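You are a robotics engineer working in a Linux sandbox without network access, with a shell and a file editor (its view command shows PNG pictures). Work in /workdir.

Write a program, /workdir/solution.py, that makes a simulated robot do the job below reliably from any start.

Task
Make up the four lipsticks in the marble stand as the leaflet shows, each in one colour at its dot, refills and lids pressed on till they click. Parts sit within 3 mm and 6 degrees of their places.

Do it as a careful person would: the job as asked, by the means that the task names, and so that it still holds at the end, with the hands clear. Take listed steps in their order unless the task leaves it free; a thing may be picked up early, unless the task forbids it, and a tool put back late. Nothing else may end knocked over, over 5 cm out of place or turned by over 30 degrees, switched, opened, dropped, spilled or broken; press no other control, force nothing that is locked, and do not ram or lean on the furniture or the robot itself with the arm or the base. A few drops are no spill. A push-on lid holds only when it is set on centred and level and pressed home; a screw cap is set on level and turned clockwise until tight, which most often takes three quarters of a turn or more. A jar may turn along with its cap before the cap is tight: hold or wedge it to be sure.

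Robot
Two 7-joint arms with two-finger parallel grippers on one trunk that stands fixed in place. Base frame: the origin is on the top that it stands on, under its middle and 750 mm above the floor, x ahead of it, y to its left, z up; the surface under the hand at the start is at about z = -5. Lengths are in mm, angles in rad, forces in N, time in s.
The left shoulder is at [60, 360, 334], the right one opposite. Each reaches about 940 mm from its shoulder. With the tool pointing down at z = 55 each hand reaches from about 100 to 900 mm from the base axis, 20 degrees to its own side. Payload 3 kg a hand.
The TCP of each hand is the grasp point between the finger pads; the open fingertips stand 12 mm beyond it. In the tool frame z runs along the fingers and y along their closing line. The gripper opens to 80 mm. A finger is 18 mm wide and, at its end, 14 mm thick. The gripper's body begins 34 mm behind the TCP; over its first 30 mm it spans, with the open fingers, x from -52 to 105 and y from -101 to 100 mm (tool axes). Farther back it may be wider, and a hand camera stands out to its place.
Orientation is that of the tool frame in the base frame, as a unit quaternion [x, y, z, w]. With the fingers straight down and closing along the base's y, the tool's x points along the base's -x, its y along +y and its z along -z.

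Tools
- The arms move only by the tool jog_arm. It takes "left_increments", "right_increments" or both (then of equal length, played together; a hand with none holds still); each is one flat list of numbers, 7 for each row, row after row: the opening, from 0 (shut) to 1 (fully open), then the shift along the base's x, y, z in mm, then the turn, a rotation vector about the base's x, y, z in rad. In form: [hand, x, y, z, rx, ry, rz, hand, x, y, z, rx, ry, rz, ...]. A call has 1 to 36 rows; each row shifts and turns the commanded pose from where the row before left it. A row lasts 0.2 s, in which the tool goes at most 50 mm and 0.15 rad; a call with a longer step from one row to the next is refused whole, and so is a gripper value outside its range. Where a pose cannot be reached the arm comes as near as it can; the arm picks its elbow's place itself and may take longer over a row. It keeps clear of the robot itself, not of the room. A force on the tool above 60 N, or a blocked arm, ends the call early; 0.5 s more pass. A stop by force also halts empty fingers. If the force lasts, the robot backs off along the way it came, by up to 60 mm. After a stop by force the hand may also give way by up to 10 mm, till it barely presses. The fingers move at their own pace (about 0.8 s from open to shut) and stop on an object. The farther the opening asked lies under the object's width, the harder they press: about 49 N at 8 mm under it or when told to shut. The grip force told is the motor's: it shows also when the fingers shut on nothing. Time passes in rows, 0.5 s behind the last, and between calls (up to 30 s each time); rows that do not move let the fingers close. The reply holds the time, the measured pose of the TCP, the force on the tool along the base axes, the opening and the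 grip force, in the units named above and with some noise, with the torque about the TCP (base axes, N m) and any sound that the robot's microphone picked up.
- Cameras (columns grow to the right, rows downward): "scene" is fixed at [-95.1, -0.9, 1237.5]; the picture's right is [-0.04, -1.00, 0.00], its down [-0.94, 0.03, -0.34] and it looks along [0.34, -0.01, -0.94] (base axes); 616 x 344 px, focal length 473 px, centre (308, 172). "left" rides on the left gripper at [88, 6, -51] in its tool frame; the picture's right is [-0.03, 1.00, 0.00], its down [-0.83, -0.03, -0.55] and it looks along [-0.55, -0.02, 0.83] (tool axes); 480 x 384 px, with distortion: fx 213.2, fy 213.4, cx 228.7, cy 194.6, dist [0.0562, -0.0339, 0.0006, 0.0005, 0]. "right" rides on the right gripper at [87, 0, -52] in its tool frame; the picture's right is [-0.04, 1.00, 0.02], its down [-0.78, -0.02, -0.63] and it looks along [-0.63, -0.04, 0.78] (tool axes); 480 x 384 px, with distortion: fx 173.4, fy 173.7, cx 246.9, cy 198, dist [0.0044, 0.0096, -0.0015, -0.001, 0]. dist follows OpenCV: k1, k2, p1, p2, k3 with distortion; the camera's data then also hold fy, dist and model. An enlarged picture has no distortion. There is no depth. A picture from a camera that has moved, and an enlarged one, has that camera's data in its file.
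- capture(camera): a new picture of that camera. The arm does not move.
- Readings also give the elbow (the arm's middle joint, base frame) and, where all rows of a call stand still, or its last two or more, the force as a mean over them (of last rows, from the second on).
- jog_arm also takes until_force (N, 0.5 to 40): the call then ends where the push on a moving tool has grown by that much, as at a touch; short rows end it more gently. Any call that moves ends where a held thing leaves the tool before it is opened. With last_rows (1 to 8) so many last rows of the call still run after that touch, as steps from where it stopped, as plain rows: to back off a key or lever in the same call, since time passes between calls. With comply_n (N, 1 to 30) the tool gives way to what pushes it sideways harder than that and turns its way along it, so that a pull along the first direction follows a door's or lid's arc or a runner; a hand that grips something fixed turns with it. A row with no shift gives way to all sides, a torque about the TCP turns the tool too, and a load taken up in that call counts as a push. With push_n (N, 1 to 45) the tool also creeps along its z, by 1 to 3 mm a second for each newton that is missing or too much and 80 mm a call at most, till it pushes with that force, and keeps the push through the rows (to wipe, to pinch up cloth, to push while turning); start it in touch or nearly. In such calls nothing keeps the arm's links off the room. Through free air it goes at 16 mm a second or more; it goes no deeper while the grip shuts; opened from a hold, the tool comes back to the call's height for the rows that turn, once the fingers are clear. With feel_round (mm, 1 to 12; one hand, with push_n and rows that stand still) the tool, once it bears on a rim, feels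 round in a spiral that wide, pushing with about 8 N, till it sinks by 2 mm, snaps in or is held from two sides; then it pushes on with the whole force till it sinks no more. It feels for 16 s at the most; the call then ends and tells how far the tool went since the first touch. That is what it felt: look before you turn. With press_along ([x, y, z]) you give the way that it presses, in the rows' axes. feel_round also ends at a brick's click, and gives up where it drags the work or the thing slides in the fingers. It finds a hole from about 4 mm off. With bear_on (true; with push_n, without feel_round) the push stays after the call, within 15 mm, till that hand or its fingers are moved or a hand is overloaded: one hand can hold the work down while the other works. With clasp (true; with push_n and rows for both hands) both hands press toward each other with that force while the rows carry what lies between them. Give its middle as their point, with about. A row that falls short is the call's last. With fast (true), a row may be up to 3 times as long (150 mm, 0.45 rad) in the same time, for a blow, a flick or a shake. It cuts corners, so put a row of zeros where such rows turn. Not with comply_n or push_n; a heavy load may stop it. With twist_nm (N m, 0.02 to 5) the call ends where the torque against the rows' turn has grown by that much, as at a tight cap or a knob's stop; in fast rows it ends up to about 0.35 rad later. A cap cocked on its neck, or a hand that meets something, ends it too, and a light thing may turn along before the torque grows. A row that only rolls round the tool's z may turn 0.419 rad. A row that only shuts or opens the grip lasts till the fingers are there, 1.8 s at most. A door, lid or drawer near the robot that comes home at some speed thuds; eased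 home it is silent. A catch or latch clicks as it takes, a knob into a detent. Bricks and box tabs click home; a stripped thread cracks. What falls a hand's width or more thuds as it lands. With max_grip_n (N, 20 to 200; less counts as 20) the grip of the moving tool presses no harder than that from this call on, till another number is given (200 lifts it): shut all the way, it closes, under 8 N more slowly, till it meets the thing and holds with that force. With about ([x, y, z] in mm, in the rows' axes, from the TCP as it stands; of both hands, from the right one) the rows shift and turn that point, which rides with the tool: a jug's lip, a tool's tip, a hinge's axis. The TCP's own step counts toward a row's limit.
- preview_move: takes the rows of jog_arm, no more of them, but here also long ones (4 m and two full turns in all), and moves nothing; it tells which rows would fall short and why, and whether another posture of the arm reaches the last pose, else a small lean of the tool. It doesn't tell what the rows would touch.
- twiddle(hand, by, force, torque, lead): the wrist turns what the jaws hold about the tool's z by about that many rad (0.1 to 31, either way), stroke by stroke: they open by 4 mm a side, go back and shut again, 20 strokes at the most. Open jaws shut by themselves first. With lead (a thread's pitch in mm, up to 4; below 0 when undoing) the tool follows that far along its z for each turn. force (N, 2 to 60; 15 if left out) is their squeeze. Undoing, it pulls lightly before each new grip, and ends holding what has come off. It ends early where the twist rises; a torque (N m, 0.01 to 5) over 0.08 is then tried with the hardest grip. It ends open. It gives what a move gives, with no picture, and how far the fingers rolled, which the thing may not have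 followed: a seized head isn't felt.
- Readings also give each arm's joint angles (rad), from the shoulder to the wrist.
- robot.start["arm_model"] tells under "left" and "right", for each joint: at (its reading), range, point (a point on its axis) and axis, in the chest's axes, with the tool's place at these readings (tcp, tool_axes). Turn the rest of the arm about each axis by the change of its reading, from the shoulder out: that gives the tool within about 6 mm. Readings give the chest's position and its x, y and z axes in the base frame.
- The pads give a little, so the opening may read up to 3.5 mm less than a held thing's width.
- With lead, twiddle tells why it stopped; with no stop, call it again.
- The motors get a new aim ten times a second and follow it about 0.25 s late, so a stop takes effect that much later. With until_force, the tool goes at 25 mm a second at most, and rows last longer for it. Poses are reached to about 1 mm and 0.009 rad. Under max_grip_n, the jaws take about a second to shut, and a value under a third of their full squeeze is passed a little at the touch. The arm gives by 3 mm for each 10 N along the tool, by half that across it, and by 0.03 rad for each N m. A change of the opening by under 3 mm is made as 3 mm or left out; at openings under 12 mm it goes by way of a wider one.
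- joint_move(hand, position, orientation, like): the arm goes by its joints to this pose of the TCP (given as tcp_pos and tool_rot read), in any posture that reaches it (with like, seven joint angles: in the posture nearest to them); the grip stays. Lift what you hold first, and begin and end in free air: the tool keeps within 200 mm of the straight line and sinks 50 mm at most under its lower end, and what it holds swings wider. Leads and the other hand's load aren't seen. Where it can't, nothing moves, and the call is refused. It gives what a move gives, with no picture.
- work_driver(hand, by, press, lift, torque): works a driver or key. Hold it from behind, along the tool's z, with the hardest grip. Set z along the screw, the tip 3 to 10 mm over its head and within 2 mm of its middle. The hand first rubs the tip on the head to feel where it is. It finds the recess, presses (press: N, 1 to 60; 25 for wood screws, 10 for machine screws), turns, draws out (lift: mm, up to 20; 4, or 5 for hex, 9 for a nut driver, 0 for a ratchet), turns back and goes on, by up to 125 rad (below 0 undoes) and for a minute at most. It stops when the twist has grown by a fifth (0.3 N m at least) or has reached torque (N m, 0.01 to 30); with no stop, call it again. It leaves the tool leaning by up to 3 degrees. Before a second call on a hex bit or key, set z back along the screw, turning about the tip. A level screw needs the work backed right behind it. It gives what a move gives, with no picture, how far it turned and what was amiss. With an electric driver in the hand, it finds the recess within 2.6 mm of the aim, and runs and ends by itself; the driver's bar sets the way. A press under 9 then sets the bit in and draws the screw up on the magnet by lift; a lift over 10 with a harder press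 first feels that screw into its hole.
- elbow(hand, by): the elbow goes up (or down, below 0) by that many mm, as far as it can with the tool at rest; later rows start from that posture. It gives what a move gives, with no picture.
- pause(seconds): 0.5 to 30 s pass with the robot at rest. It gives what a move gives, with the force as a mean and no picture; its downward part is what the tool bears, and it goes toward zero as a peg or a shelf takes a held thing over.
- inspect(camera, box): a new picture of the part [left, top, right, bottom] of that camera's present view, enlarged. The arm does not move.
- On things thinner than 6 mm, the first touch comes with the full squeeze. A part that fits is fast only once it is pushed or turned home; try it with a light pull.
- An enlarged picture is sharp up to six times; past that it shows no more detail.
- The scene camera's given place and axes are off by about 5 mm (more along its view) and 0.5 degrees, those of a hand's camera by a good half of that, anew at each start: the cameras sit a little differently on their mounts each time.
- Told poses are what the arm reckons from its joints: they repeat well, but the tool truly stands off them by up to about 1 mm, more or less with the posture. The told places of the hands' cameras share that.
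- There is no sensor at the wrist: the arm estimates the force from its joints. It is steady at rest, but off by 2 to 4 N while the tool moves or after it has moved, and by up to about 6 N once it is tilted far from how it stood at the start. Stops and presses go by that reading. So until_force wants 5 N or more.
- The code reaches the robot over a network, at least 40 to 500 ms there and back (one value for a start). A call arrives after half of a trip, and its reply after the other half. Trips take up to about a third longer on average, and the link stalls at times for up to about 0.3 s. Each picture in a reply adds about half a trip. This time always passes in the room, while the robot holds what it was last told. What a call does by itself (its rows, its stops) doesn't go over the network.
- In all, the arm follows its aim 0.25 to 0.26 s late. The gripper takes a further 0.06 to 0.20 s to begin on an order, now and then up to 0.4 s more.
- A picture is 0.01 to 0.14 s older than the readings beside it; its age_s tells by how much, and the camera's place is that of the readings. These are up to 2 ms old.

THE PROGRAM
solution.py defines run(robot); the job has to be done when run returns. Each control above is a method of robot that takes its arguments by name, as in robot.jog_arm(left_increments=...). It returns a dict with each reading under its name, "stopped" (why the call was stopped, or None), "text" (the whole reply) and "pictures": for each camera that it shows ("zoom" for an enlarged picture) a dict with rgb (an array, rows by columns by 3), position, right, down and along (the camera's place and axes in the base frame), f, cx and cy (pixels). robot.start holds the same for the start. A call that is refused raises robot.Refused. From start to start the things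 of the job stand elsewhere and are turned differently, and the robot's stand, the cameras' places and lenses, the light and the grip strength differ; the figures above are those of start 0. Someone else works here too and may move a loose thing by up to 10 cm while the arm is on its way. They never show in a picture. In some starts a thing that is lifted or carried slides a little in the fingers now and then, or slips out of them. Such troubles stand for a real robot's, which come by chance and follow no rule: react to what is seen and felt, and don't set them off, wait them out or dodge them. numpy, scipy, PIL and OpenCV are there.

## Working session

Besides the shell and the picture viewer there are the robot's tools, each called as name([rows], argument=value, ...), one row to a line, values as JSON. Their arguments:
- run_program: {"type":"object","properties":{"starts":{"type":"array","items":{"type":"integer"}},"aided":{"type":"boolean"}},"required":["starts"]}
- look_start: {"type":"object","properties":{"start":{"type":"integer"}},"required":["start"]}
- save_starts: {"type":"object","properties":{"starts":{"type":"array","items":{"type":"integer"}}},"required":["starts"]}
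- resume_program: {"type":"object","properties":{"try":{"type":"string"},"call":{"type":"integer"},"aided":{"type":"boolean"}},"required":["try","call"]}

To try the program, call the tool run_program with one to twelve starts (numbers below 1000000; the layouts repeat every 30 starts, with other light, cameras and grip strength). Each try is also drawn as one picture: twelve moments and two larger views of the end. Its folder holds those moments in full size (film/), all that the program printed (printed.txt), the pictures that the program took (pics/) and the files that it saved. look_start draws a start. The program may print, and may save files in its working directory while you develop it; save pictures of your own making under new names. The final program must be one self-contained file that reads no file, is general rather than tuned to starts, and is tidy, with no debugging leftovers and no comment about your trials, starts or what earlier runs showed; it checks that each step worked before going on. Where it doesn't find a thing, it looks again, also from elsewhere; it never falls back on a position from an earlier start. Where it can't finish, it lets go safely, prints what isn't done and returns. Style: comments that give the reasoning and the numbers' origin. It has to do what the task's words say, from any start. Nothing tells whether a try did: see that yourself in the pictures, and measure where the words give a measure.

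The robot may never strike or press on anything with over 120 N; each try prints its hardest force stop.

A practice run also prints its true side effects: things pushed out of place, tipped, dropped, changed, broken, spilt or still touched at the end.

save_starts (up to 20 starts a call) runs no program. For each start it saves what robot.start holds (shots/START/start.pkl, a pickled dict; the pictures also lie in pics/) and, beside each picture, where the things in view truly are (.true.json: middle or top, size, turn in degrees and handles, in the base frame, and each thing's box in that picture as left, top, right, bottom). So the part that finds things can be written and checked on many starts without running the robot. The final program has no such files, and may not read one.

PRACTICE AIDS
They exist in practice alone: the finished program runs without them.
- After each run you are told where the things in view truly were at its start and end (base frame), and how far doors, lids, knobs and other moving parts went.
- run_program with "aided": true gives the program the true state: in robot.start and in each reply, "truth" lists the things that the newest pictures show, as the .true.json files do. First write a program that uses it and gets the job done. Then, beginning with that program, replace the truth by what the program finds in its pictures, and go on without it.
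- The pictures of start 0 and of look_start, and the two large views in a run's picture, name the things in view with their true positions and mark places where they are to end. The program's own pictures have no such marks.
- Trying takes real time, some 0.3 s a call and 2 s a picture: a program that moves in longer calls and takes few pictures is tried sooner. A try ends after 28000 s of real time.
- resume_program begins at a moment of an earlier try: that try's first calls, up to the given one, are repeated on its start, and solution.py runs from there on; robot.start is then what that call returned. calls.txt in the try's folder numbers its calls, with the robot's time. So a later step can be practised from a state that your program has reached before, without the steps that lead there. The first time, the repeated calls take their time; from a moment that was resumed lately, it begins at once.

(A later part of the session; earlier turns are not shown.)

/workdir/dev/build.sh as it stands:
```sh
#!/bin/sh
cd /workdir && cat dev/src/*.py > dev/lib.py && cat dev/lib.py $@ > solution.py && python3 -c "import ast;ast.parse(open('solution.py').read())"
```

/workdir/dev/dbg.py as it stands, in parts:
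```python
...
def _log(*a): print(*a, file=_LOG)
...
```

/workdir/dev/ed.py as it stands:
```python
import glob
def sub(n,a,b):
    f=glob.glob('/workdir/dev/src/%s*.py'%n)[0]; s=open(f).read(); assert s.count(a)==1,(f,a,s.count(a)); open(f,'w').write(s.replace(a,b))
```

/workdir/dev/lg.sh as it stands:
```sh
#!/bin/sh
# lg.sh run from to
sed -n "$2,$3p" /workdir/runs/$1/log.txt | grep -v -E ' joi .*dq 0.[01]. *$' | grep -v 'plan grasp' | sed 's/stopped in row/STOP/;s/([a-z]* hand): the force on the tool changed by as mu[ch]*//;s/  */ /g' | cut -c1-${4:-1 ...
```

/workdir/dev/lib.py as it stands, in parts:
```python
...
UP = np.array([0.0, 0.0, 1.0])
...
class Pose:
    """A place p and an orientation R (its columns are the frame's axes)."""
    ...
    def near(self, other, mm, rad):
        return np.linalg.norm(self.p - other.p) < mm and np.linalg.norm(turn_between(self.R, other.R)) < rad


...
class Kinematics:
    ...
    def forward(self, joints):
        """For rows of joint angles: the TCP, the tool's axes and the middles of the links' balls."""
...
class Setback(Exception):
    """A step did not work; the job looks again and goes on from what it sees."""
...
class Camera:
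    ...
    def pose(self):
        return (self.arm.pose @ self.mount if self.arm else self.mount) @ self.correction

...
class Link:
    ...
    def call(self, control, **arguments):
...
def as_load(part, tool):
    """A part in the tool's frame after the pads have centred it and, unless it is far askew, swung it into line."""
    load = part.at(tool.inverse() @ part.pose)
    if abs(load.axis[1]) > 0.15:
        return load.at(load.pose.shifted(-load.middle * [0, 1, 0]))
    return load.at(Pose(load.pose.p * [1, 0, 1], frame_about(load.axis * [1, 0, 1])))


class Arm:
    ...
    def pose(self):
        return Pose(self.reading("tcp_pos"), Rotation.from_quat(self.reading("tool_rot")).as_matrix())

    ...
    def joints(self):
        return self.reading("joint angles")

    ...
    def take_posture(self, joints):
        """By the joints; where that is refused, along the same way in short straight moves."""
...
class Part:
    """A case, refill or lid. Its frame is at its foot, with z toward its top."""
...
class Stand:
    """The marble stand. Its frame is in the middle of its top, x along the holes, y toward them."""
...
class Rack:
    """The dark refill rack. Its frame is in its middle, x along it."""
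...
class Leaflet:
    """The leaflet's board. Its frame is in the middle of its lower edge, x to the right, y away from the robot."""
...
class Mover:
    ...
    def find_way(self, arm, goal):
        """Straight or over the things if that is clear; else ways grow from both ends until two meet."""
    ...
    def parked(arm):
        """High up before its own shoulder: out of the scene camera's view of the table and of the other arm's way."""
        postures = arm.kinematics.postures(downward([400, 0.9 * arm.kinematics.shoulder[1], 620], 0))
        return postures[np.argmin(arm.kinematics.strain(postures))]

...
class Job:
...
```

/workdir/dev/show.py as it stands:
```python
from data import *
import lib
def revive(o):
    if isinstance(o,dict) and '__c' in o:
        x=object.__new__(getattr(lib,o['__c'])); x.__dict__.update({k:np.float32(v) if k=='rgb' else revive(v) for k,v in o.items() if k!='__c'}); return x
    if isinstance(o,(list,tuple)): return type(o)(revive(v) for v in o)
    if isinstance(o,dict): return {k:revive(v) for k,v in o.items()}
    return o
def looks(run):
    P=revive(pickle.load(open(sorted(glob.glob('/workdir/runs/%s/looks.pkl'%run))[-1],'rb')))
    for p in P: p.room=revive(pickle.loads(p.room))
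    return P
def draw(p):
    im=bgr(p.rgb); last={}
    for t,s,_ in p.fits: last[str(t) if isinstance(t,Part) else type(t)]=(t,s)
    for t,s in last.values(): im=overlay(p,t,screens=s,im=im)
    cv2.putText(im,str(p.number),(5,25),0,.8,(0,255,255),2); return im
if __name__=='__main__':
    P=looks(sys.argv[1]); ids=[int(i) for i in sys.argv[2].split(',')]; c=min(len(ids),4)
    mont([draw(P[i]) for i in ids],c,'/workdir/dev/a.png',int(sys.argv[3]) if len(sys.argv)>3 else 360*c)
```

```bash
cd /workdir; for f in runs/0[3-5]*/log.txt; do c=$(grep -c REFUSED $f); [ $c -gt 0 ] && echo $f $c; done; for f in runs/0[3-5]*/log.txt; do case $f in *start112*) continue;; esac; grep -B1 -A3 -m2 REFUSED $f | sed 's/  */ /g' | cut -c1-70; done | head -70; n=$(grep -n "purple lid is not where" runs/051_start112/log.txt | head -1 | cut -d: -f1); sed -n "$((n-22)),$((n+8))p" runs/051_start112/log.txt | sed 's/  */ /g' | cut -c1-200
```

```text
runs/035_start28/log.txt 1
runs/035_start29/log.txt 1
runs/035_start45/log.txt 1
runs/038_start44/log.txt 1
runs/038_start58/log.txt 2
runs/041_start0/log.txt 1
runs/041_start12/log.txt 2
runs/041_start16/log.txt 3
runs/042_start0/log.txt 1
runs/042_start16/log.txt 1
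runs/043_start14/log.txt 1
runs/047_start14/log.txt 4
runs/047_start21/log.txt 1
runs/050_start12/log.txt 1
runs/051_start110/log.txt 1
runs/051_start112/log.txt 92
runs/051_start114/log.txt 1
runs/051_start118/log.txt 1
 #399 658s jog l [399.9 324.1 619.9] F [-0.7 2.2 -2. ] o 35.5 
 #400 REFUSED joint_move was refused: it found no way there; nothing m
 #401 660s jog r [ 311.2 -208.2 86.3] F [-0.6 1.9 0.3] o 20.5 
 #402 662s jog r [ 383.7 -151.9 99.3] F [ 0.3 1.2 -0.7] o 20.5 
 #403 665s jog r [ 441.6 -124.6 119.3] F [-0.4 1.7 -0.8] o 20.5 
 #168 234s joi r [360.7 185.3 121. ] F [0.1 0.2 0.5] o 13.3 dq 0.01 
 #169 REFUSED joint_move was refused: it found no way there; nothing m
 #170 235s jog r [361.9 155.3 130. ] F [-0.5 -0.2 -0.1] o 13.3 
 #171 236s jog r [366. 108.7 135.1] F [0.6 0.9 2.4] o 13.3 
 #172 237s jog r [367.8 46.9 137.4] F [-1.3 1.6 1.4] o 13.3 
 #98 156s joi l [ 262.6 -127.8 108.8] F [ 1.5 -2.2 1.8] o 22.6 dq 0.01
 #99 REFUSED joint_move was refused: it found no way there; nothing mo
 #100 158s jog l [283.7 -56.2 101.6] F [-0.2 -1.4 0.1] o 22.6 
 #101 159s jog l [280.2 24.5 93.5] F [ 1.2 -2. 1. ] o 22.6 
 #102 160s jog l [249.3 101.8 90. ] F [ 0.6 -0.5 -0.6] o 22.6 
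 #481 704s joi l [430.8 399.1 111.6] F [ 1.3 -0.9 0.3] o 21.6 dq 0.11 
 #482 REFUSED joint_move was refused: it found no way there; nothing m
 #483 706s jog l [471.3 305.2 117.7] F [ 0.1 -2. 0.1] o 21.6 
 #484 708s jog l [479.2 195.2 127.9] F [-0.4 -1.8 -0.5] o 21.6 
 #485 711s jog l [452.6 83. 142.8] F [-0.8 -1.4 -1.3] o 21.6 
 #285 461s jog r [ 399.8 -324.3 619.6] F [0.5 0.5 1.1] o 30.5 
 #286 REFUSED joint_move was refused: it found no way there; nothing m
 #287 464s jog l [489.1 137. 92.5] F [-1.1 -0.1 0.1] o 11.8 
 #288 466s jog l [472.7 117.6 111.5] F [ 0.1 -2. 0.7] o 11.8 
 #289 469s jog l [461.1 96.5 141.2] F [-0.7 -0.5 0.8] o 11.8 
--
 #482 812s jog l [400.3 324.3 619.7] F [-1.5 -0.4 -1.2] o 36.0 
 #483 REFUSED joint_move was refused: it found no way there; nothing m
 #484 814s jog r [ 314.3 -207.5 87.4] F [-0.7 -1.3 -0.2] o 21.0 
 #485 817s jog r [ 388.9 -151.7 101. ] F [-0.8 -0.6 0. ] o 21.0 
 #486 820s jog r [ 446.6 -124.4 121.8] F [ 0.3 -1.1 -0.7] o 21.0 
 #233 431s jog r [ 399.5 -324.1 619.7] F [ 0.8 0.3 -1.2] o 30.4 
 #234 REFUSED joint_move was refused: it found no way there; nothing m
 #235 434s jog l [358.3 158.7 84.8] F [-0.6 0.7 0.3] o 11.5 
 #236 435s jog l [386.1 67.1 103.5] F [ 0.3 1.6 -0.6] o 11.5 
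 #237 437s jog l [410.1 4.7 126.7] F [ 2. 0.8 -0.2] o 11.5 
 #557 895s joi r [ 103.3 -144.6 116.1] F [-1.6 -0.5 -1.7] o 20.9 dq 0.
 #558 REFUSED joint_move was refused: it found no way there; nothing m
 #559 897s jog r [144. -53.1 134.1] F [-0.5 0.6 0.6] o 20.9 
 #560 899s jog r [203.2 24.7 171.3] F [-1.2 0.8 1.1] o 20.9 
 #561 900s jog r [273.6 82.1 225.1] F [0.3 2.1 1.3] o 20.9 
 #562 REFUSED joint_move was refused: it found no way there; nothing m
 #563 902s jog r [347.1 116.4 289.6] F [-0.4 0.7 0.8] o 20.9 
 #564 904s jog r [418. 126.5 356.8] F [0. 2.1 2.5] o 20.9 
 #565 906s jog r [478.5 116.7 422.4] F [-0.9 2.3 1.4] o 20.9 
 #368 617s jog r [ 400. -324. 619.9] F [ 1.8 0.9 -0.1] o 37.1 
 #369 REFUSED joint_move was refused: it found no way there; nothing m
 #370 619s jog l [401.2 318.5 89.1] F [0. 1.7 0.9] o 21.2 
 #371 620s jog l [457.6 297.1 99. ] F [ 0.1 -0.1 0. ] o 21.2 
 #372 622s jog l [498.4 282.4 109.2] F [-0.1 0.4 0. ] o 21.2 
 #373 REFUSED joint_move was refused: it found no way there; nothing m
 #374 623s jog l [548.8 224.5 124. ] F [ 0.7 0.1 -0.6] o 21.2 
 #375 624s jog l [564.6 223.3 131.5] F [ 0. -0.8 0.3] o 21.2 
 #376 626s jog l [527.1 227.4 119.9] F [0.3 0.7 0.4] o 21.2 
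PUT_DOWN right
 #93 REFUSED joint_move was refused: it found no way there; nothing mo
 #94 179s jog r [ 340. -268.8 105.8] F [ 0.2 0. -0.6] o 20.5 
 #95 182s jog r [ 335. -264.5 108.5] F [ 0.2 -0.7 -1.3] o 20.5 
 #96 185s jog r [ 338.9 -259.3 114.5] F [ 0.6 -0.3 -0.1] o 20.5 
PUT_DOWN right
 #81 REFUSED joint_move was refused: it found no way there; nothing mo
 #82 139s jog r [ 302.8 -119.5 94.1] F [ 0.5 1.1 -0.5] o 21.6 
 #83 141s jog r [ 339.6 -161.8 110.4] F [ 0.2 1.4 -1.4] o 21.6 
 #84 143s jog r [ 384.8 -202.1 135.8] F [ 0.3 3.9 -0.7] o 21.6 
 #696 1019s joi l [433.3 384.4 106.7] F [-3.2 -0.3 1.3] o 21.6 dq 0.07
 #697 REFUSED joint_move was refused: it found no way there; nothing m
 #698 1022s jog l [468.1 295.2 118.1] F [-2. -1.7 1.9] o 21.6 
 #699 1024s jog l [475.5 192.4 131.7] F [-2.9 -1.6 2.5] o 21.6 
 #700 1026s jog l [451.5 87. 146.5] F [-0.8 -1.8 0.4] o 21.6 
 #114 159s joi l [378. 135.8 158.5] F [-2.2 -1.3 1.3] o 21.4 dq 0.02 
 plan grasp red lid -> right cost 0.2 w 24.1 o 38.1 z [ 0. 0. -1.] x [ 0.8 -0.6 0. ] 0.1s
 plan grasp orange lid -> left cost 0.3 w 24.2 o 38.2 z [ 0. 0. -1.] x [-0.7 0.7 0. ] 0.3s
 plan grasp pink lid -> right cost 7.2 w 24.1 o 38.1 z [ 0. 0.4 -0.9] x [-0.1 -0.9 -0.4] 3.3s
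 plan grasp purple lid -> left cost 0.5 w 24.1 o 38.1 z [ 0. 0. -1.] x [1. 0.1 0. ] 0.1s
PICK ('lid', 3)
 plan grasp purple lid -> left cost 0.5 w 24.1 o 38.1 z [ 0. 0. -1.] x [1. 0.1 0. ] 0.1s
 #343 621s jog l [399.9 323.9 620.1] F [-0.4 -0.8 2.8] o 37.8 
 #344 623s joi r [ 463.9 -171. 355.4] F [-1.4 -0.5 -2.7] o 28.8 dq 0.01 
 #345 626s joi r [ 400.3 -323.5 619.1] F [ 1. -0.6 -1.4] o 28.8 dq 0.01 
 #346 627s joi l [529.8 122.6 489.7] F [ 1.2 -1.5 1. ] o 37.8 dq 0.05 
 #347 629s joi l [ 488.9 -123.2 292.8] F [ 1. 0.9 -0.1] o 37.8 dq 0.03 
 #348 631s joi l [ 269.4 -292.6 71.9] F [1.8 0.7 1.6] o 37.8 dq 0.03 
 look_closely left ('lid', 3)
 note_parts 
 
 fit pic66 purple lid sup 0.00 d [0. 0. 0.] rot [0. 0. 0.]
 look_round [ 251.9 -293.8 10.6]
 plan view [ 251.9 -293.8 -1.5] (210, 280) [4.5 2.6 5.8 3.4] -> left cost 0.1 w 0.0 o 37.8 z [-0. -0. -1.] x [ 0.3 1. -0. ] 0.0s
 #350 634s joi l [ 395.9 -221.4 230.5] F [ 1.1 -1.2 -0.6] o 37.8 dq 0.01 
 #351 635s joi l [ 267.8 -234.9 208.7] F [ 1.5 -0.6 0.8] o 37.8 dq 0.01 
 note_parts 
 purple lid [ 233 -383 11] [ 0.8 -0.6 0. ]
RECOVER the purple lid is not where it was
 plan grasp red lid -> right cost 0.3 w 24.1 o 38.1 z [ 0. 0. -1.] x [ 0.8 -0.6 0. ] 0.1s
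 plan grasp orange lid -> left cost 0.2 w 24.2 o 38.2 z [ 0. 0. -1.] x [1. 0. 0.] 0.1s
 plan grasp pink lid -> right cost 7.2 w 24.1 o 38.1 z [ 0. 0.4 -0.9] x [-0.1 -0.9 -0.4] 3.7s
 plan grasp purple lid -> right cost 9.8 w 24.1 o 38.1 z [-0.2 0.1 -1. ] x [ 0.8 -0.6 -0.2] 4.6s
PICK ('lid', 3)
 plan grasp purple lid -> right cost 9.8 w 24.1 o 38.1 z [-0.2 0.1 -1. ] x [ 0.8 -0.6 -0.2] 4.8s
 #353 651s jog r [ 400.1 -323.6 619.2] F [-1.3 -0.5 -1.2] o 37.8 
 #354 653s joi l [440.6 -77.6 373.4] F [ 0.1 -1.9 -0.6] o 37.8 dq 0.02 
```

```bash
cd /workdir; n=$(grep -n "passed its limit" runs/051_start100/log.txt | head -1 | cut -d: -f1); dev/lg.sh 051_start100 $((n-12)) $((n+5)) 120; echo; echo ---117; n=$(grep -n "did not get hold" runs/051_start117/log.txt | head -1 | cut -d: -f1); sed -n "$((n-16)),$((n+36))p" runs/051_start117/log.txt | grep -v ' joi ' | sed 's/  */ /g' | cut -c1-130; echo ---110; grep -n -E "Stand sup|touch_stand|plan view" runs/051_start110/log.txt | head -30 | cut -c1-130
```

```text
 #125 177s jog l [389.9 420.4 27.3] F [-1.9 2.4 0.3] o 36.5 
 #126 178s jog l [389.9 420.5 27.4] F [-1.9 2.6 0.5] o 21.3 
 #127 179s jog l [389.9 420.4 27.4] F [-1.9 2.6 0.6] o 21.3 
 #128 181s jog l [389.2 419.9 47.4] F [-1.2 0.1 -0.1] o 21.3 
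 #129 182s jog l [389.6 420.9 102.6] F [-1.3 0.4 1.2] o 21.3 
INSERT left
 see_seat left
 fit pic45 orange case sup 0.93 d [-0.2 -0.1 -0.2] rot [-0. -0.1 0. ]
 fit pic45 Stand sup 0.94 d [ 0.1 0.6 -0.1] rot [ 0. -0. -0.]
 #133 189s jog l [327. 83.7 53.6] F [-2.3 0.2 1.2] o 21.3 
 #134 192s jog l [328. 83.8 35. ] F [-2.6 1. 3.3] o 21.3 STOP 9 (left hand): the force on the tool passed its limit a
 #135 193s jog l [328. 83.8 35. ] F [-2.5 1. 3.5] o 32.3 
COME_OFF left ('case', 1)
 #136 194s jog l [327.7 83.5 43.3] F [-2.7 1. 1.5] o 32.3 
 fit pic46 orange case sup 0.95 d [-0.9 0.5 -0.1] rot [ 0.7 1.2 -0. ]
 fit pic46 orange case sup 0.20 d [ 0.2 -0.6 0. ] rot [ 0.6 -0.4 0. ]

---117
PICK ('case', 3)
 plan grasp purple case -> left cost 4.0 w 22.4 o 36.4 z [-0.2 -0.4 -0.9] x [ 0.4 0.8 -0.5] 13.8s
 #122 248s jog l [400.1 323.6 620. ] F [ 0.8 -0.4 -0.7] o 36.5 
 look_closely left ('case', 3)
 note_parts 
 purple case [ 124 -255 16] [0. 0. 1.]
 fit pic43 purple case sup 0.98 d [-0. -0.1 -0. ] rot [-0. -0. 0.]
 plan grasp purple case -> left cost 2.7 w 22.4 o 36.4 z [-0.2 -0.4 -0.9] x [ 0.4 0.7 -0.5] 11.7s
 #129 270s jog l [ 134. -236.7 71.4] F [-0.5 -0.8 -0.4] o 36.5 
 #130 272s jog l [ 125.3 -251.4 42.7] F [-0.5 -1.2 -1. ] o 36.5 left hand out of reach, approached as far as the arm can: row 8 (r
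 #131 273s jog l [ 139.4 -228.3 85.8] F [ 0.4 -0.4 -2.4] o 36.5 
RECOVER the left hand did not get hold of the purple case
 #132 274s jog l [ 139.9 -227.2 118.2] F [ 0.2 -1.1 -1.1] o 36.5 
 plan grasp purple case -> left cost 6.2 w 22.4 o 36.4 z [-0.2 -0.4 -0.9] x [ 0.4 0.7 -0.5] 20.1s
PICK ('case', 3)
 plan grasp purple case -> left cost 6.2 w 22.4 o 36.4 z [-0.2 -0.4 -0.9] x [ 0.4 0.7 -0.5] 22.2s
 look_closely left ('case', 3)
 note_parts 
 purple case [ 124 -255 16] [0. 0. 1.]
 fit pic44 purple case sup 0.99 d [-0. -0.1 -0.1] rot [-0. -0.1 0. ]
 plan grasp purple case -> left cost 5.2 w 22.4 o 36.4 z [-0.2 -0.4 -0.9] x [ 0.4 0.7 -0.5] 18.5s
 #135 326s jog l [ 134.1 -237. 71. ] F [ 0. -0.3 -1.3] o 36.5 
 #136 328s jog l [ 126.1 -251.2 43. ] F [-0.3 -0.7 -1.8] o 36.5 left hand out of reach, approached as far as the arm can: row 8 (r
 #137 329s jog l [ 138.8 -229.1 86. ] F [-0.3 -1.2 -0.9] o 36.5 
RECOVER the left hand did not get hold of the purple case
 #138 330s jog l [ 138.5 -229. 118.6] F [-0.5 0.2 -1.3] o 36.5 
 plan grasp purple case -> left cost 10.8 w 22.4 o 36.4 z [-0.4 -0.8 -0.5] x [-0.3 -0.4 0.9] 21.1s
PICK ('case', 3)
 plan grasp purple case -> left cost 10.8 w 22.4 o 36.4 z [-0.4 -0.8 -0.5] x [-0.3 -0.4 0.9] 23.9s
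 look_closely left ('case', 3)
 note_parts 
 purple case [ 124 -253 16] [0. 0. 1.]
 fit pic45 purple case sup 0.83 d [-0. -0.1 0. ] rot [ 0. -0. -0.]
 plan grasp purple case -> left cost 9.5 w 22.4 o 36.4 z [-0.4 -0.7 -0.5] x [-0.3 -0.4 0.9] 19.4s
 #144 388s jog l [ 142.2 -222.1 55.4] F [-0.6 0.3 -2.2] o 36.5 
 #145 390s jog l [ 124. -252.7 34. ] F [-0.5 -0.6 -1.6] o 36.5 
 #146 391s jog l [ 124. -252.7 34.1] F [-0.5 -0.6 -1.5] o 20.6 
 #147 392s jog l [ 124. -252.7 34.1] F [-0.5 -0.6 -1.4] o 20.6 
 #148 394s jog l [ 124.3 -253.3 53.9] F [-1.6 0.1 -1.5] o 20.6 
 #149 395s jog l [ 124.2 -252.8 109.1] F [-1.4 0. -2. ] o 20.6 
HAND_OVER left
 plan handover left -> none 0.1s
PUT_DOWN left
---110
8:  plan view [219.  -97.2  18.5] (230, 190)  [-1.2 -1.6 -0.8] -> left cost 0.2 w 0.0 o 80.0 z [-0. -0. -1.] x [-0.3  0.9  0. ] 0.
11:  fit pic12 Stand sup 0.84 d [ 0.1 -0.1 -0.1] rot [-0.  0.  0.]
12:  plan view [222.7 -98.3  26.4] (115, 160)  [ 0.1 -0.2  0.4] -> left cost 0.1 w 0.0 o 80.0 z [-0. -0. -1.] x [-1.  -0.1  0. ] 0
14:  fit pic13 Stand sup 0.89 d [ 0. -0. -0.] rot [ 0. -0.  0.]
15:  plan view [220.9 -99.2  26.1] (115, 160)  [-2.5 -2.2 -2.8] -> left cost 0.1 w 0.0 o 80.0 z [-0. -0. -1.] x [ 0.8  0.6 -0. ] 0
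17:  fit pic14 Stand sup 0.91 d [-0. -0. -0.] rot [-0.  0.  0.]
18:  plan view [223.8 -99.2  26. ] (230, 190)  [1.  0.6 1.4] -> none 0.0s
19:  plan view [223.8 -99.2  26. ] (115, 160)  [2.3 2.  2.6] -> right cost 2.9 w 0.0 o 80.0 z [-0. -0. -1.] x [ 0.9 -0.5  0. ] 0.0
26:  fit pic15 Stand sup 0.74 d [-0.  -0.  -0.1] rot [ 0.1  0.  -0.1]
27:  plan view [ 223.3 -102.3   24.5] (115, 160)  [-0.3  0.  -0.6] -> right cost 2.9 w 0.0 o 80.0 z [-0. -0. -1.] x [-0.8  0.6  0.
29:  fit pic16 Stand sup 0.97 d [ 0.1  0.  -0.1] rot [-0.1  0.  -0.1]
30: touch_stand right
40:  plan view [222.7 -99.8  24.1] (190, 230)  [0.  0.3 0.5 0.8 1.  1.3 1.6 1.8 2.1 2.4 2.6 2.9 3.1 3.4 3.7 -> left cost 0.3 w 0.0
43:  fit pic18 Stand sup 0.72 d [-0.   0.  -0.1] rot [ 0.  0. -0.]
73:  fit pic33 Stand sup 1.00 d [-0.1  0.6  0.1] rot [ 0.  -0.   0.1]
83:  fit pic35 Stand sup 0.96 d [-0.  -0.2 -0. ] rot [ 0. -0.  0.]
107:  fit pic37 Stand sup 1.00 d [-0.3 -0.   0. ] rot [-0. -0.  0.]
117:  fit pic39 Stand sup 0.92 d [-0.1  0.2  0.1] rot [-0. -0. -0.]
145:  fit pic41 Stand sup 0.99 d [ 0.7 -0.6  0. ] rot [-0.  -0.  -0.1]
155:  fit pic43 Stand sup 0.98 d [ 0.3  0.3 -0.1] rot [-0. -0.  0.]
177:  fit pic45 Stand sup 0.90 d [-0.  -0.3  0.2] rot [ 0. -0.  0.]
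187:  fit pic47 Stand sup 0.79 d [0.1 0.1 0.2] rot [ 0.  -0.  -0.1]
233:  fit pic50 Stand sup 0.90 d [-0.1  0.1  0.2] rot [ 0. -0.  0.]
245:  fit pic52 Stand sup 0.95 d [-0.  -0.2  0. ] rot [ 0.  -0.  -0.1]
291:  fit pic55 Stand sup 0.87 d [-0.2  0.2  0.1] rot [ 0. -0.  0.]
303:  fit pic57 Stand sup 0.98 d [ 0.1 -0.   0.1] rot [-0. -0. -0.]
331:  fit pic59 Stand sup 0.87 d [-0.3  0.1 -0. ] rot [-0.  0.  0.]
346:  fit pic61 Stand sup 0.95 d [-0.2 -0.1  0. ] rot [-0.   0.   0.1]
390:  fit pic63 Stand sup 0.88 d [-0.5  0.2 -0.1] rot [ 0. -0. -0.]
404:  fit pic65 Stand sup 0.81 d [ 0.1 -0.1  0.1] rot [ 0. -0. -0.]
```

```bash
cd /workdir; sed -n 29,52p runs/051_start110/log.txt | sed 's/  */ /g' | cut -c1-130; grep -n "#130" runs/051_start117/log.txt; grep -h "out of reach" runs/0[3-5]*/log.txt | grep -v "joint 5, 6" | sed 's/.*can: //' | cut -c1-110 | head -20; grep -n "#134" runs/051_start100/log.txt; grep -c "passed its limit" runs/0[2-5]*/log.txt | grep -v ':0'
```

```text
 fit pic16 Stand sup 0.97 d [ 0.1 0. -0.1] rot [-0.1 0. -0.1]
 touch_stand right
 #37 60s jog r [ 221.1 -100.6 139.5] F [ 0.4 1.6 -1.6] o 0.0 
 #38 61s joi r [230.9 -98.3 106.9] F [-0.2 0.9 -2.3] o 0.0 dq 0.01 
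 #39 63s jog r [231. -98.2 56.7] F [ 0.3 -0.6 -0.5] o 0.0 
 #40 66s jog r [230.9 -98.6 36.5] F [-0.4 -2. -0.8] o 0.0 stopped in row 13 (right hand): the force on the tool changed by as mu
 #41 67s jog r [230.6 -99. 106.4] F [-2. -1.2 -3.7] o 0.0 
 #42 69s jog r [230.7 -98.8 106.4] F [-2.1 -1. -3.6] o 40.0 
 #43 71s joi r [365. -80.5 245.6] F [-1.5 -1. -1.9] o 40.0 dq 0.01 
 #44 72s joi r [ 445.3 -172.5 434.3] F [-0.7 1.1 -2.1] o 40.0 dq 0.00 
 #45 74s joi r [ 400.1 -324. 619.8] F [-0.6 -0.7 -3.1] o 40.0 dq 0.01 
 plan view [222.7 -99.8 24.1] (190, 230) [0. 0.3 0.5 0.8 1. 1.3 1.6 1.8 2.1 2.4 2.6 2.9 3.1 3.4 3.7 -> left cost 0.3 w 0.0 o 80.0 
 #47 78s joi l [455. 68.7 431.3] F [ 1. -1. -0.4] o 80.0 dq 0.04 
 #48 80s joi l [ 268.4 -125.4 214.4] F [ 0.8 0.1 -0.4] o 80.0 dq 0.06 
 fit pic18 Stand sup 0.72 d [-0. 0. -0.1] rot [ 0. 0. -0.]
 #50 83s joi l [454.7 70.4 431.4] F [ 0.3 0.7 -1.2] o 80.0 dq 0.00 
 #51 86s joi l [400. 324.3 620.5] F [ 1.7 0. -0.2] o 80.0 dq 0.00 
 note_parts 
 orange lid [ 225 -271 11] [ 0.7 -0.8 0. ]; red lid [ 345 -384 11] [0.9 0.3 0. ]; purple lid [ 262 -380 11] [-0.8 -0.5 0. ]; pink 
 plan grasp red case -> left cost 1.4 w 23.4 o 37.4 z [ 0. 0. -1.] x [-0.9 0.5 0. ] 0.6s
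 plan grasp orange case -> right cost 1.1 w 23.4 o 37.4 z [ 0. 0. -1.] x [-0.9 -0.5 0. ] 0.6s
 plan grasp pink case -> left cost 0.3 w 23.4 o 37.4 z [ 0. 0. -1.] x [-1. 0.3 0. ] 0.1s
 plan grasp purple case -> right cost 0.3 w 23.4 o 37.4 z [ 0. 0. -1.] x [-0.5 -0.9 0. ] 0.5s
PICK ('case', 2)
168:   #130 272s jog l [ 125.3 -251.4   42.7] F [-0.5 -1.2 -1. ] o 36.5   left hand out of reach, approached as far as the arm can: row 8 (row 8: the arm would meet the robot's body; short by 3.0 mm and 0.0 rad)
row 8 (row 8: the arm would meet the robot's body; short by 3.0 mm and 0.0 rad)
row 8 (row 8: the arm would meet the robot's body; short by 5.0 mm and 0.0 rad)
179:   #134 192s jog l [328.   83.8  35. ] F [-2.6  1.   3.3] o 21.3  stopped in row 9 (left hand): the force on the tool passed its limit a
runs/048_start6/log.txt:1
runs/050_start6/log.txt:6
runs/050_start7/log.txt:1
runs/051_start100/log.txt:1
```

```bash
cd /workdir/dev; python3 - <<'EOF'
from ed import sub
sub('30','''        """By the joints; where that is refused, along the same way in short straight moves."""
''','''        """By the joints; where that is refused, along the same way in short straight moves. True if it got there."""
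''')
sub('30','''        if stopped or not self.pose.near(Pose(places[-1], axes[-1]), 10, 0.1):
            raise Setback(f"the {self.hand} arm was held up on its way")
''','''        if stopped:
            raise Setback(f"the {self.hand} arm was held up on its way")
        return self.pose.near(Pose(places[-1], axes[-1]), 10, 0.1) and abs(self.joints[4] - joints[4]) < 1.0
''')
sub('70','''    def travel(self, arm, goal):
        way = self.find_way(arm, goal)
''','''    def gets_to(self, arm, goal):
        way = self.find_way(arm, goal)
''')
sub('70','''                if np.abs(joints - arm.joints).max() > 0.004:
                    arm.take_posture(joints)
''','''                if np.abs(joints - arm.joints).max() > 0.004 and not arm.take_posture(joints):
                    return False
        return True

    def travel(self, arm, goal):
        """Near the table the robot may refuse to turn the wrist over; the arm then goes by way of its parking place."""
        for _ in range(3):
            if self.gets_to(arm, goal):
                return
            self.gets_to(arm, self.parked(arm))
        raise Setback(f"the {arm.hand} arm does not get to its goal")
''')
EOF
./build.sh dev/dbg.py; awk 'length>120' lib.py; grep -n "def looks" -A25 show.py | head -60; grep -n "class Room" -A45 src/40_things.py; sed -n 365,376p ../runs/051_start112/calls.txt
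```

```text
9:def looks(run):
10-    P=revive(pickle.load(open(sorted(glob.glob('/workdir/runs/%s/looks.pkl'%run))[-1],'rb')))
11-    for p in P: p.room=revive(pickle.loads(p.room))
12-    return P
13-def draw(p):
14-    im=bgr(p.rgb); last={}
15-    for t,s,_ in p.fits: last[str(t) if isinstance(t,Part) else type(t)]=(t,s)
16-    for t,s in last.values(): im=overlay(p,t,screens=s,im=im)
17-    cv2.putText(im,str(p.number),(5,25),0,.8,(0,255,255),2); return im
18-if __name__=='__main__':
19-    P=looks(sys.argv[1]); ids=[int(i) for i in sys.argv[2].split(',')]; c=min(len(ids),4)
20-    mont([draw(P[i]) for i in ids],c,'/workdir/dev/a.png',int(sys.argv[3]) if len(sys.argv)>3 else 360*c)
195:class Room:
196-    """What is known of the table and the things on it."""
197-
198-    def __init__(self):
199-        self.table = -5.0      # as the task tells it, until it is measured
200-        self.stand = self.rack = self.leaflet = None
201-        self.loose = {}        # by (kind, colour)
202-        self.seated = set()    # of (kind, colour)
203-        self.doubtful = set()  # those of them that clicked, but were not seen in place afterwards
204-
205-    def tabletop(self):
206-        """The table is 1200 mm wide, and the leaflet stands at the middle of its far side."""
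207-        return Box.between((-590, -720, -30), (590, 170, 0)).carried(self.leaflet.pose)
208-
209-    def wall(self):
210-        """A wall runs along the table's right edge, a little beyond it."""
211-        return Box.between((635, -1500, -100), (900, 1000, 2000)).carried(self.leaflet.pose)
212-
213-    def is_ready_for(self, kind, colour):
214-        """Whether all that goes under that part is in place."""
215-        return all((below, colour) in self.seated for below in KINDS[:KINDS.index(kind)])
216-
217-    def seated_parts(self):
218-        return [self.stand.seat(*key) for key in sorted(self.seated)]
219-
220-    def parts(self, but=()):
221-        """Loose and seated parts, but for those with the given keys."""
222-        return [part for part in [*self.loose.values(), *self.seated_parts()] if part.key not in but]
223-
224-    def blocks(self):
225-        return [thing.box for thing in (self.stand, self.rack, self.leaflet) if thing]
365 674.3 s jog_arm
366 675.8 s jog_arm
367 677.3 s jog_arm
368 679.6 s jog_arm
369 681.0 s jog_arm
370 682.2 s jog_arm
371 683.7 s jog_arm
372 685.1 s jog_arm
373 686.4 s jog_arm
374 687.4 s jog_arm
375 690.2 s joint_move
376 691.7 s jog_arm
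```

```bash
cd /workdir/dev; python3 - <<'EOF'
from show import *
P=looks('051_start112'); p=P[68]; r=p.room
ps=lambda q:'Pose(%s, np.array(%s))'%(q.p.tolist(),q.R.tolist())
lid=[t for t,_,_ in p.fits if isinstance(t,Part)][-1]
s='''
# ---- test harness: goes on from a known state (never part of the final program)
def _prep(self):
    r = self.room; r.table = %r
    r.stand = Stand(%s, %r, %r); r.rack = Rack(%s, r.stand.scale); r.leaflet = Leaflet(%s, %r)
    r.seated = %r
'''%(float(r.table),ps(r.stand.pose),float(r.stand.scale),tuple(map(int,r.stand.colours)),ps(r.rack.pose),ps(r.leaflet.pose),float(r.leaflet.width),r.seated)
for k,v in r.loose.items():
    if k!=('lid',3): s+='    r.loose[%r] = Part(*%r, %s, r.stand.scale)\n'%(k,k,ps(v.pose))
s+='''    a = self.arms[1]; a.load = as_load(Part('lid', 3, %s, r.stand.scale), a.pose); a.asked_opening = 0
    _log('joints', a.joints)
    return False
Job.prepare = _prep
_tp = Arm.take_posture
def _tp2(self, j):
    ok = _tp(self, j); _log('      want', j, 'got', self.joints, ok); return ok
Arm.take_posture = _tp2
'''%ps(lid.pose)
open('res112.py','w').write(s)
EOF
./build.sh dev/dbg.py dev/res112.py
```

```text
(no output)
```

resume_program(try="051_start112", call=367, aided=true)

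```text
start 112: the program ran to its end; ended at 720 s after 27 calls; force stops 0; side effects: none; picture: runs/052_start112/film.png
truly, at the start (base frame, mm): lipstick stand middle [336.0, -99.0, 11.0], turned 108.0 degrees; lipstick case middle [240.0, 155.0, 18.0], turned 126.0 degrees; lipstick case middle [433.0, -282.0, 18.0], turned -115.0 degrees; lipstick case middle [327.0, 133.0, 18.0], turned 75.0 degrees; lipstick case middle [169.0, -188.0, 18.0], turned 29.0 degrees; lipstick refill middle [397.0, 88.0, 8.0], turned -102.0 degrees; lipstick lid middle [252.0, 232.0, 11.0], turned -38.0 degrees; lipstick refill middle [513.0, -96.0, 8.0], turned -2.0 degrees; lipstick lid middle [488.0, -242.0, 24.0], turned -90.0 degrees; lipstick refill middle [390.0, 185.0, 8.0], turned -11.0 degrees; lipstick refill middle [407.0, -50.0, 8.0], turned -74.0 degrees; lipstick lid middle [253.0, -293.0, 11.0], turned 4.0 degrees; leaflet middle [597.0, 33.0, 138.0], turned -76.0 degrees; refill rack middle [455.0, -4.0, 9.0], turned -76.0 degrees
truly, at the end (base frame, mm): lipstick stand middle [336.0, -99.0, 11.0], turned 108.0 degrees; lipstick case middle [352.0, -177.0, 26.0], turned 86.0 degrees; lipstick case middle [336.0, -127.0, 26.0], turned -55.0 degrees; lipstick case middle [320.0, -77.0, 26.0], turned 60.0 degrees; lipstick case middle [304.0, -26.0, 26.0], turned 134.0 degrees; lipstick refill middle [352.0, -177.0, 58.0], turned -102.0 degrees; lipstick lid middle [252.0, 232.0, 11.0], turned -38.0 degrees; lipstick refill middle [336.0, -127.0, 58.0], turned 176.0 degrees; lipstick lid middle [488.0, -242.0, 24.0], turned -90.0 degrees; lipstick refill middle [320.0, -77.0, 58.0], turned -102.0 degrees; lipstick lid middle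 [75.0, 187.0, 11.0], turned 87.0 degrees; lipstick refill middle [304.0, -26.0, 58.0], turned -98.0 degrees; lipstick lid middle [418.0, -321.0, 11.0], turned -89.0 degrees
Not in place: red lid, orange lid, pink lid, purple lid.
```

```bash
cd /workdir; sed 's/  */ /g' runs/052_start112/log.txt | cut -c1-130
```

```text
joints [ 0.2 0.2 -0.6 2.8 -2.8 -0.4 -0.1]
PUT_DOWN right
 plan free_place right -> right cost 1.4 w 22.8 o 34.8 z [-0.2 0. -1. ] x [ 1. -0. -0.2] 0.5s
 #4 681s joi r [ 359.6 -444.3 105.9] F [-1.6 1.5 0.5] o 22.8 dq 0.03 
 want [ 0.1 0.2 -0.7 2.6 -2.3 -0.4 -0.2] got [ 0. 0.2 -0.7 2.6 -2.3 -0.4 -0.2] True
 #5 REFUSED joint_move was refused: it found no way there; nothing moved
 #6 682s jog r [ 430.3 -469. 110.1] F [-1.3 -0.3 1.1] o 22.8 
 #7 684s jog r [ 482.5 -499.3 121.9] F [-1.4 -0.3 -1.4] o 22.8 
 #8 685s jog r [ 511.7 -529.9 136.8] F [ 1. -0.8 -1.2] o 22.8 
 want [ 0.1 0.2 -0.5 2.5 -1.4 0.1 -0.8] got [ 0.7 0.6 -1.2 2.3 -2. -0.4 0.1] True
 #9 REFUSED joint_move was refused: it found no way there; nothing moved
 #10 686s jog r [ 564.4 -545.3 132.8] F [-0.8 1.6 -0.4] o 22.8 
 #11 687s jog r [ 555.4 -563.1 146.4] F [-1.5 1.3 -0.1] o 22.8 
 #12 688s jog r [ 542.4 -557.3 150.7] F [ 0.2 -0.1 -0.9] o 22.8 right hand out of reach, approached as far as the arm can: row 2 (
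 want [ 0.1 0.1 -0.4 2.4 -0.5 0.7 -1.3] got [ 0.6 0.8 -1. 1.9 -2.9 -0.6 1.3] False
 #13 690s joi r [ 617.9 -531.9 140.2] F [-1.1 1.4 -1.7] o 22.8 dq 0.06 
 want [ 0.5 0.6 -0.9 2. -2.4 -0.2 1.2] got [ 0.5 0.6 -0.9 2. -2.5 -0.2 1.3] True
 #14 692s joi r [ 764.2 -424.6 240. ] F [-0.5 0.7 -1.1] o 22.8 dq 0.00 
 want [ 0.5 0.5 -0.7 1.8 -2. 0.1 1.1] got [ 0.5 0.5 -0.7 1.8 -2. 0.1 1.1] True
 #15 693s joi r [ 799.7 -344.3 621.6] F [ 1.4 3.4 -1. ] o 22.8 dq 0.03 
 want [ 0.4 0.2 -0.5 1.5 -1.9 0.2 0.8] got [ 0.4 0.2 -0.5 1.5 -1.9 0.2 0.8] True
 #16 696s joi r [ 667.6 -306.3 745.9] F [-1.6 2.4 -0.9] o 22.8 dq 0.01 
 want [ 0.3 -0.2 -0.1 1.7 -1.1 0.7 0.4] got [ 0.3 -0.2 -0.1 1.7 -1.1 0.7 0.3] True
 #17 698s joi r [ 445.8 -176. 707.3] F [-1. -1.9 -0.7] o 22.8 dq 0.00 
 want [ 0.2 -0.6 0.2 1.9 -0.3 1.2 -0.1] got [ 0.2 -0.6 0.2 1.9 -0.3 1.2 -0.1] True
 #18 699s joi r [ 471. -454.7 701.4] F [-0.1 1.9 -0.8] o 22.8 dq 0.02 
 want [ 0.1 -0.5 -0.1 1.8 -0.4 1.5 0.3] got [ 0.1 -0.5 -0.1 1.8 -0.4 1.5 0.3] True
 #19 700s joi r [ 400.1 -324. 619.9] F [ 0.2 -1.6 -1.8] o 22.8 dq 0.00 
 want [ 0.1 -0.6 -0. 1.9 -0. 1.8 0.1] got [ 0.1 -0.6 -0. 1.9 -0. 1.8 0.1] True
 #20 704s joi r [ 483.5 -314.1 386.8] F [-2.2 -1.9 -2. ] o 22.8 dq 0.01 
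 want [ 0.2 -0.3 -0.1 2.3 0. 1.3 -1.5] got [ 0.2 -0.3 -0.1 2.3 -0. 1.3 -1.5] True
 #21 707s joi r [ 422.2 -320. 163.7] F [-0.1 -0.3 -1.9] o 22.8 dq 0.06 
 want [ 0.2 -0.1 -0.1 2.7 0. 0.8 -3. ] got [ 0.3 -0.1 -0.2 2.7 -0. 0.8 -3. ] True
 #22 708s jog r [ 422.4 -320. 108.6] F [-0.5 -0.1 -0.5] o 22.8 
 #23 711s jog r [ 422.2 -320.1 85. ] F [-1.2 0. -1.5] o 22.8 
 #24 712s jog r [ 422.2 -320.1 85. ] F [-1.3 0. -1.3] o 34.8 
 #25 714s jog r [ 421.7 -319.9 164.6] F [-0.5 -1.2 -2.1] o 34.8 
 #26 717s joi r [ 483.5 -315.4 387.9] F [-0.4 -0.1 -2.5] o 34.8 dq 0.03 
 want [ 0.2 -0.3 -0.1 2.3 -0. 1.3 -1.5] got [ 0.2 -0.3 -0.1 2.3 0. 1.3 -1.5] True
 #27 720s joi r [ 399.5 -324.1 620.5] F [-0.3 0.6 -2.8] o 34.8 dq 0.01 
 want [ 0.1 -0.6 -0. 1.9 -0. 1.8 0.1] got [ 0.1 -0.6 -0. 1.9 0. 1.8 0.1] True
```

```bash
cd /workdir/dev; sed -i 's/r.stand.scale), a.pose); a.asked/r.stand.scale), Pose([219.5,-373.5,13.1], frame(unit(np.array([-.169,.117,-.978])),[.8,-.56,-.2]))); a.asked/' res112.py; ./build.sh dev/dbg.py dev/res112.py
```

```text
(no output)
```

resume_program(try="051_start112", call=381, aided=true)

```text
start 112: the program ran to its end; ended at 748 s after 35 calls; force stops 0; side effects: none; picture: runs/053_start112/film.png
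truly, at the start (base frame, mm): lipstick stand middle [336.0, -99.0, 11.0], turned 108.0 degrees; lipstick case middle [240.0, 155.0, 18.0], turned 126.0 degrees; lipstick case middle [433.0, -282.0, 18.0], turned -115.0 degrees; lipstick case middle [327.0, 133.0, 18.0], turned 75.0 degrees; lipstick case middle [169.0, -188.0, 18.0], turned 29.0 degrees; lipstick refill middle [397.0, 88.0, 8.0], turned -102.0 degrees; lipstick lid middle [252.0, 232.0, 11.0], turned -38.0 degrees; lipstick refill middle [513.0, -96.0, 8.0], turned -2.0 degrees; lipstick lid middle [488.0, -242.0, 24.0], turned -90.0 degrees; lipstick refill middle [390.0, 185.0, 8.0], turned -11.0 degrees; lipstick refill middle [407.0, -50.0, 8.0], turned -74.0 degrees; lipstick lid middle [253.0, -293.0, 11.0], turned 4.0 degrees; leaflet middle [597.0, 33.0, 138.0], turned -76.0 degrees; refill rack middle [455.0, -4.0, 9.0], turned -76.0 degrees
truly, at the end (base frame, mm): lipstick stand middle [336.0, -99.0, 11.0], turned 108.0 degrees; lipstick case middle [352.0, -177.0, 26.0], turned 86.0 degrees; lipstick case middle [336.0, -127.0, 26.0], turned -55.0 degrees; lipstick case middle [320.0, -77.0, 26.0], turned 60.0 degrees; lipstick case middle [304.0, -26.0, 26.0], turned 134.0 degrees; lipstick refill middle [352.0, -177.0, 58.0], turned -102.0 degrees; lipstick lid middle [252.0, 232.0, 11.0], turned -38.0 degrees; lipstick refill middle [336.0, -127.0, 58.0], turned 176.0 degrees; lipstick lid middle [488.0, -242.0, 24.0], turned -90.0 degrees; lipstick refill middle [320.0, -77.0, 58.0], turned -102.0 degrees; lipstick lid middle [75.0, 187.0, 11.0], turned 87.0 degrees; lipstick refill middle [304.0, -26.0, 58.0], turned -98.0 degrees; lipstick lid middle [441.0, -318.0, 11.0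], turned -90.0 degrees
Not in place: red lid, orange lid, pink lid, purple lid.
```

```bash
cd /workdir; sed 's/  */ /g' runs/053_start112/log.txt | cut -c1-110
```

```text
joints [ 0.7 0.6 -0.6 2. -2.8 -0.6 -0. ]
PUT_DOWN right
 plan free_place right -> right cost 1.0 w 22.8 o 34.8 z [-0.2 0. -1. ] x [ 1. -0. -0.2] 0.3s
 #4 702s joi r [ 569.1 -228.2 107. ] F [-1.5 0.7 -0.6] o 22.8 dq 0.02 
 want [ 0.6 0.4 -0.5 2.2 -1.9 -0.2 -1. ] got [ 0.6 0.4 -0.5 2.2 -1.9 -0.2 -1. ] True
 #5 REFUSED joint_move was refused: it found no way there; nothing moved
 #6 704s jog r [ 585.2 -236.9 117.2] F [-2.4 -1.1 -1.7] o 22.8 
 #7 705s jog r [ 586.8 -260.5 123.1] F [ 1.2 0.2 -0.8] o 22.8 
 #8 706s jog r [ 567.8 -290.7 119.3] F [-0.6 1.5 -1.7] o 22.8 
 want [ 0.6 0.3 -0.5 2.5 -0.9 0.2 -2.1] got [ 1.1 0.8 -1.2 2. -2.2 -0.6 -0.5] False
 #9 REFUSED joint_move was refused: it found no way there; nothing moved
 #10 707s jog r [ 612.7 -256.3 171. ] F [-1. -0.6 1.7] o 22.8 
 #11 709s jog r [ 640.8 -243.2 226.1] F [-1.9 0.7 -2.1] o 22.8 
 #12 710s jog r [ 652. -251.8 269.4] F [ 0.1 0.9 -0.5] o 22.8 
 want [ 1.3 0.3 -1.2 2.2 -1.6 0.1 -1.3] got [ 1.4 0.6 -1.4 2. -2.2 -0.3 -0.5] True
 #13 REFUSED joint_move was refused: it found no way there; nothing moved
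 #14 711s jog r [ 670. -252. 308.1] F [-0.7 0.6 0.2] o 22.8 
 #15 712s jog r [ 645.9 -284.8 302.1] F [-1.4 0.6 -1.9] o 22.8 
 #16 714s jog r [ 597.5 -289.1 271.9] F [ 1.2 -0.4 -0.9] o 22.8 right hand out of reach, approached as far as 
 want [ 1.5 -0.3 -1.3 2.4 -1. 0.7 -2.2] got [ 1.2 0.5 -1.2 1.9 -2.8 -0.6 0.1] False
 #17 REFUSED joint_move was refused: it found no way there; nothing moved
 #18 716s jog r [ 607.7 -233.9 222. ] F [-2.3 2.5 0.1] o 22.8 
 #19 716s jog r [ 626. -217.5 205.6] F [ 0. 0.9 -2.5] o 22.8 
 #20 718s jog r [ 630. -243.6 190.3] F [-0.4 0.5 1. ] o 22.8 
 want [ 0.9 0.3 -0.8 2.3 -1.4 -0. -1.5] got [ 1.1 0.6 -1. 2. -2.4 -0.3 -0.2] False
 #21 719s joi r [ 630.4 -242.8 240.3] F [ 0.5 0.6 -0.5] o 22.8 dq 0.03 
 want [ 1.2 0.6 -1.2 1.9 -2.5 -0.4 -0.2] got [ 1.2 0.6 -1.2 1.9 -2.5 -0.4 -0.2] True
 #22 REFUSED joint_move was refused: it found no way there; nothing moved
 #23 721s jog r [ 693. -221.4 286.7] F [ 0.1 0.2 -2.3] o 22.8 
 #24 723s jog r [ 741.1 -237. 357.4] F [ 0.5 2.7 -1. ] o 22.8 
 #25 724s jog r [ 762.2 -284.6 434.1] F [-2. 0.3 -1.6] o 22.8 
 want [ 0.8 0.2 -0.8 1.9 -1.7 0.3 -0.1] got [ 1.3 0.4 -1.3 1.9 -1.4 0.1 -0.1] True
 #26 727s joi r [ 647.5 -427.6 559.9] F [ 0. -0.2 -1.3] o 22.8 dq 0.02 
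 want [ 0.5 -0.2 -0.4 1.9 -0.8 1.1 0. ] got [ 0.5 -0.2 -0.4 1.9 -0.8 1.1 0. ] True
 #27 729s joi r [ 399.8 -324.1 620.1] F [-1.5 -0.3 -3.2] o 22.8 dq 0.00 
 want [ 0.1 -0.6 -0. 1.9 -0. 1.8 0.1] got [ 0.1 -0.6 -0. 1.9 -0. 1.8 0.1] True
 #28 732s joi r [ 510.2 -295.7 339.2] F [ 0. -0.4 -1.7] o 22.8 dq 0.00 
 want [ 0.3 -0.2 -0.2 2.3 0.1 1.2 -1.5] got [ 0.3 -0.2 -0.2 2.3 0.1 1.2 -1.5] True
 #29 735s joi r [ 423.6 -320. 88.3] F [-0.9 1.6 -0.8] o 22.8 dq 0.04 
 want [ 0.5 0.1 -0.4 2.7 0.1 0.5 -3.1] got [ 0.5 0.1 -0.4 2.7 0.1 0.5 -3.1] True
 #30 736s jog r [ 424. -319.7 33.8] F [-1.9 -1. -0.9] o 22.8 
 #31 739s jog r [ 424.3 -319.7 13.3] F [-0.9 -1. -2.2] o 22.8 stopped in row 10 (right hand): the force on the
 #32 740s jog r [ 424.2 -319.7 13.3] F [-0.9 -0.8 -2.1] o 34.8 
 #33 742s jog r [ 423.2 -319.7 88. ] F [-1. 1. -2.] o 34.8 
 #34 745s joi r [ 510.7 -297.6 339.6] F [-1.2 0.1 -2.9] o 34.8 dq 0.01 
 want [ 0.3 -0.2 -0.2 2.3 0. 1.2 -1.5] got [ 0.3 -0.2 -0.2 2.3 0. 1.2 -1.5] True
 #35 748s joi r [ 399.8 -323.3 619.9] F [-1.2 0.5 -3.3] o 34.8 dq 0.01 
 want [ 0.1 -0.6 -0. 1.9 -0. 1.8 0.1] got [ 0.1 -0.6 -0. 1.9 0. 1.8 0.1] True
```

```bash
cd /workdir; for f in runs/0[1-5]*/log.txt; do case $f in *start112*) continue;; esac; grep -A1 REFUSED $f | grep jog | sed 's/.* o //' | cut -c1-5; done | sort -n | tr '\n' ' '; echo; grep -h REFUSED runs/*/log.txt | sed 's/.*REFUSED//' | sort | uniq -c; cat runs/0[3-5]*/log.txt | grep ' joi ' | sed 's/.* o //' | awk '{if ($1<24.5) a++; else b++} END {print a,b}'
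```

```text
11.0  11.2  11.5  11.8  13.3  17.5  17.8  20.4  20.5  20.5  20.9  20.9  20.9  20.9  20.9  21.0  21.2  21.2  21.2  21.2  21.2  21.4  21.4  21.6  21.6  21.6  21.6  21.8  21.8  22.1  22.3  22.6  22.8  22.8  23.8  33.3  33.3  33.3  33.3  33.3  37.1  
    141  joint_move was refused: it found no way there; nothing moved
2378 7827
```

```bash
cd /workdir/dev; cat > half.py <<'EOF'

def _tp3(self, joints, depth=0):
    places, axes, _ = self.kinematics.forward(joints)
    way = np.linspace(self.joints, joints, 9); P, A, _ = self.kinematics.forward(way)
    up = np.einsum('nji,j->ni', A, UP)
    _log('   try', depth, self.joints, '->', joints, 'z', P[::2, 2], 'tilt', np.degrees(np.arccos(np.clip(up @ up[0], -1, 1)))[::2])
    try:
        self.link.call("joint_move", hand=self.hand, position=places[-1].tolist(), like=joints.tolist(),
                       orientation=Rotation.from_matrix(axes[-1]).as_quat().tolist())
        self.aim = Pose(places[-1], axes[-1])
    except Setback:
        if depth > 2: raise
        _tp3(self, way[4], depth + 1); _tp3(self, joints, depth + 1)
    return True
Arm.take_posture = _tp3
EOF
./build.sh dev/dbg.py dev/res112.py dev/half.py
```

```text
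(no output)
```

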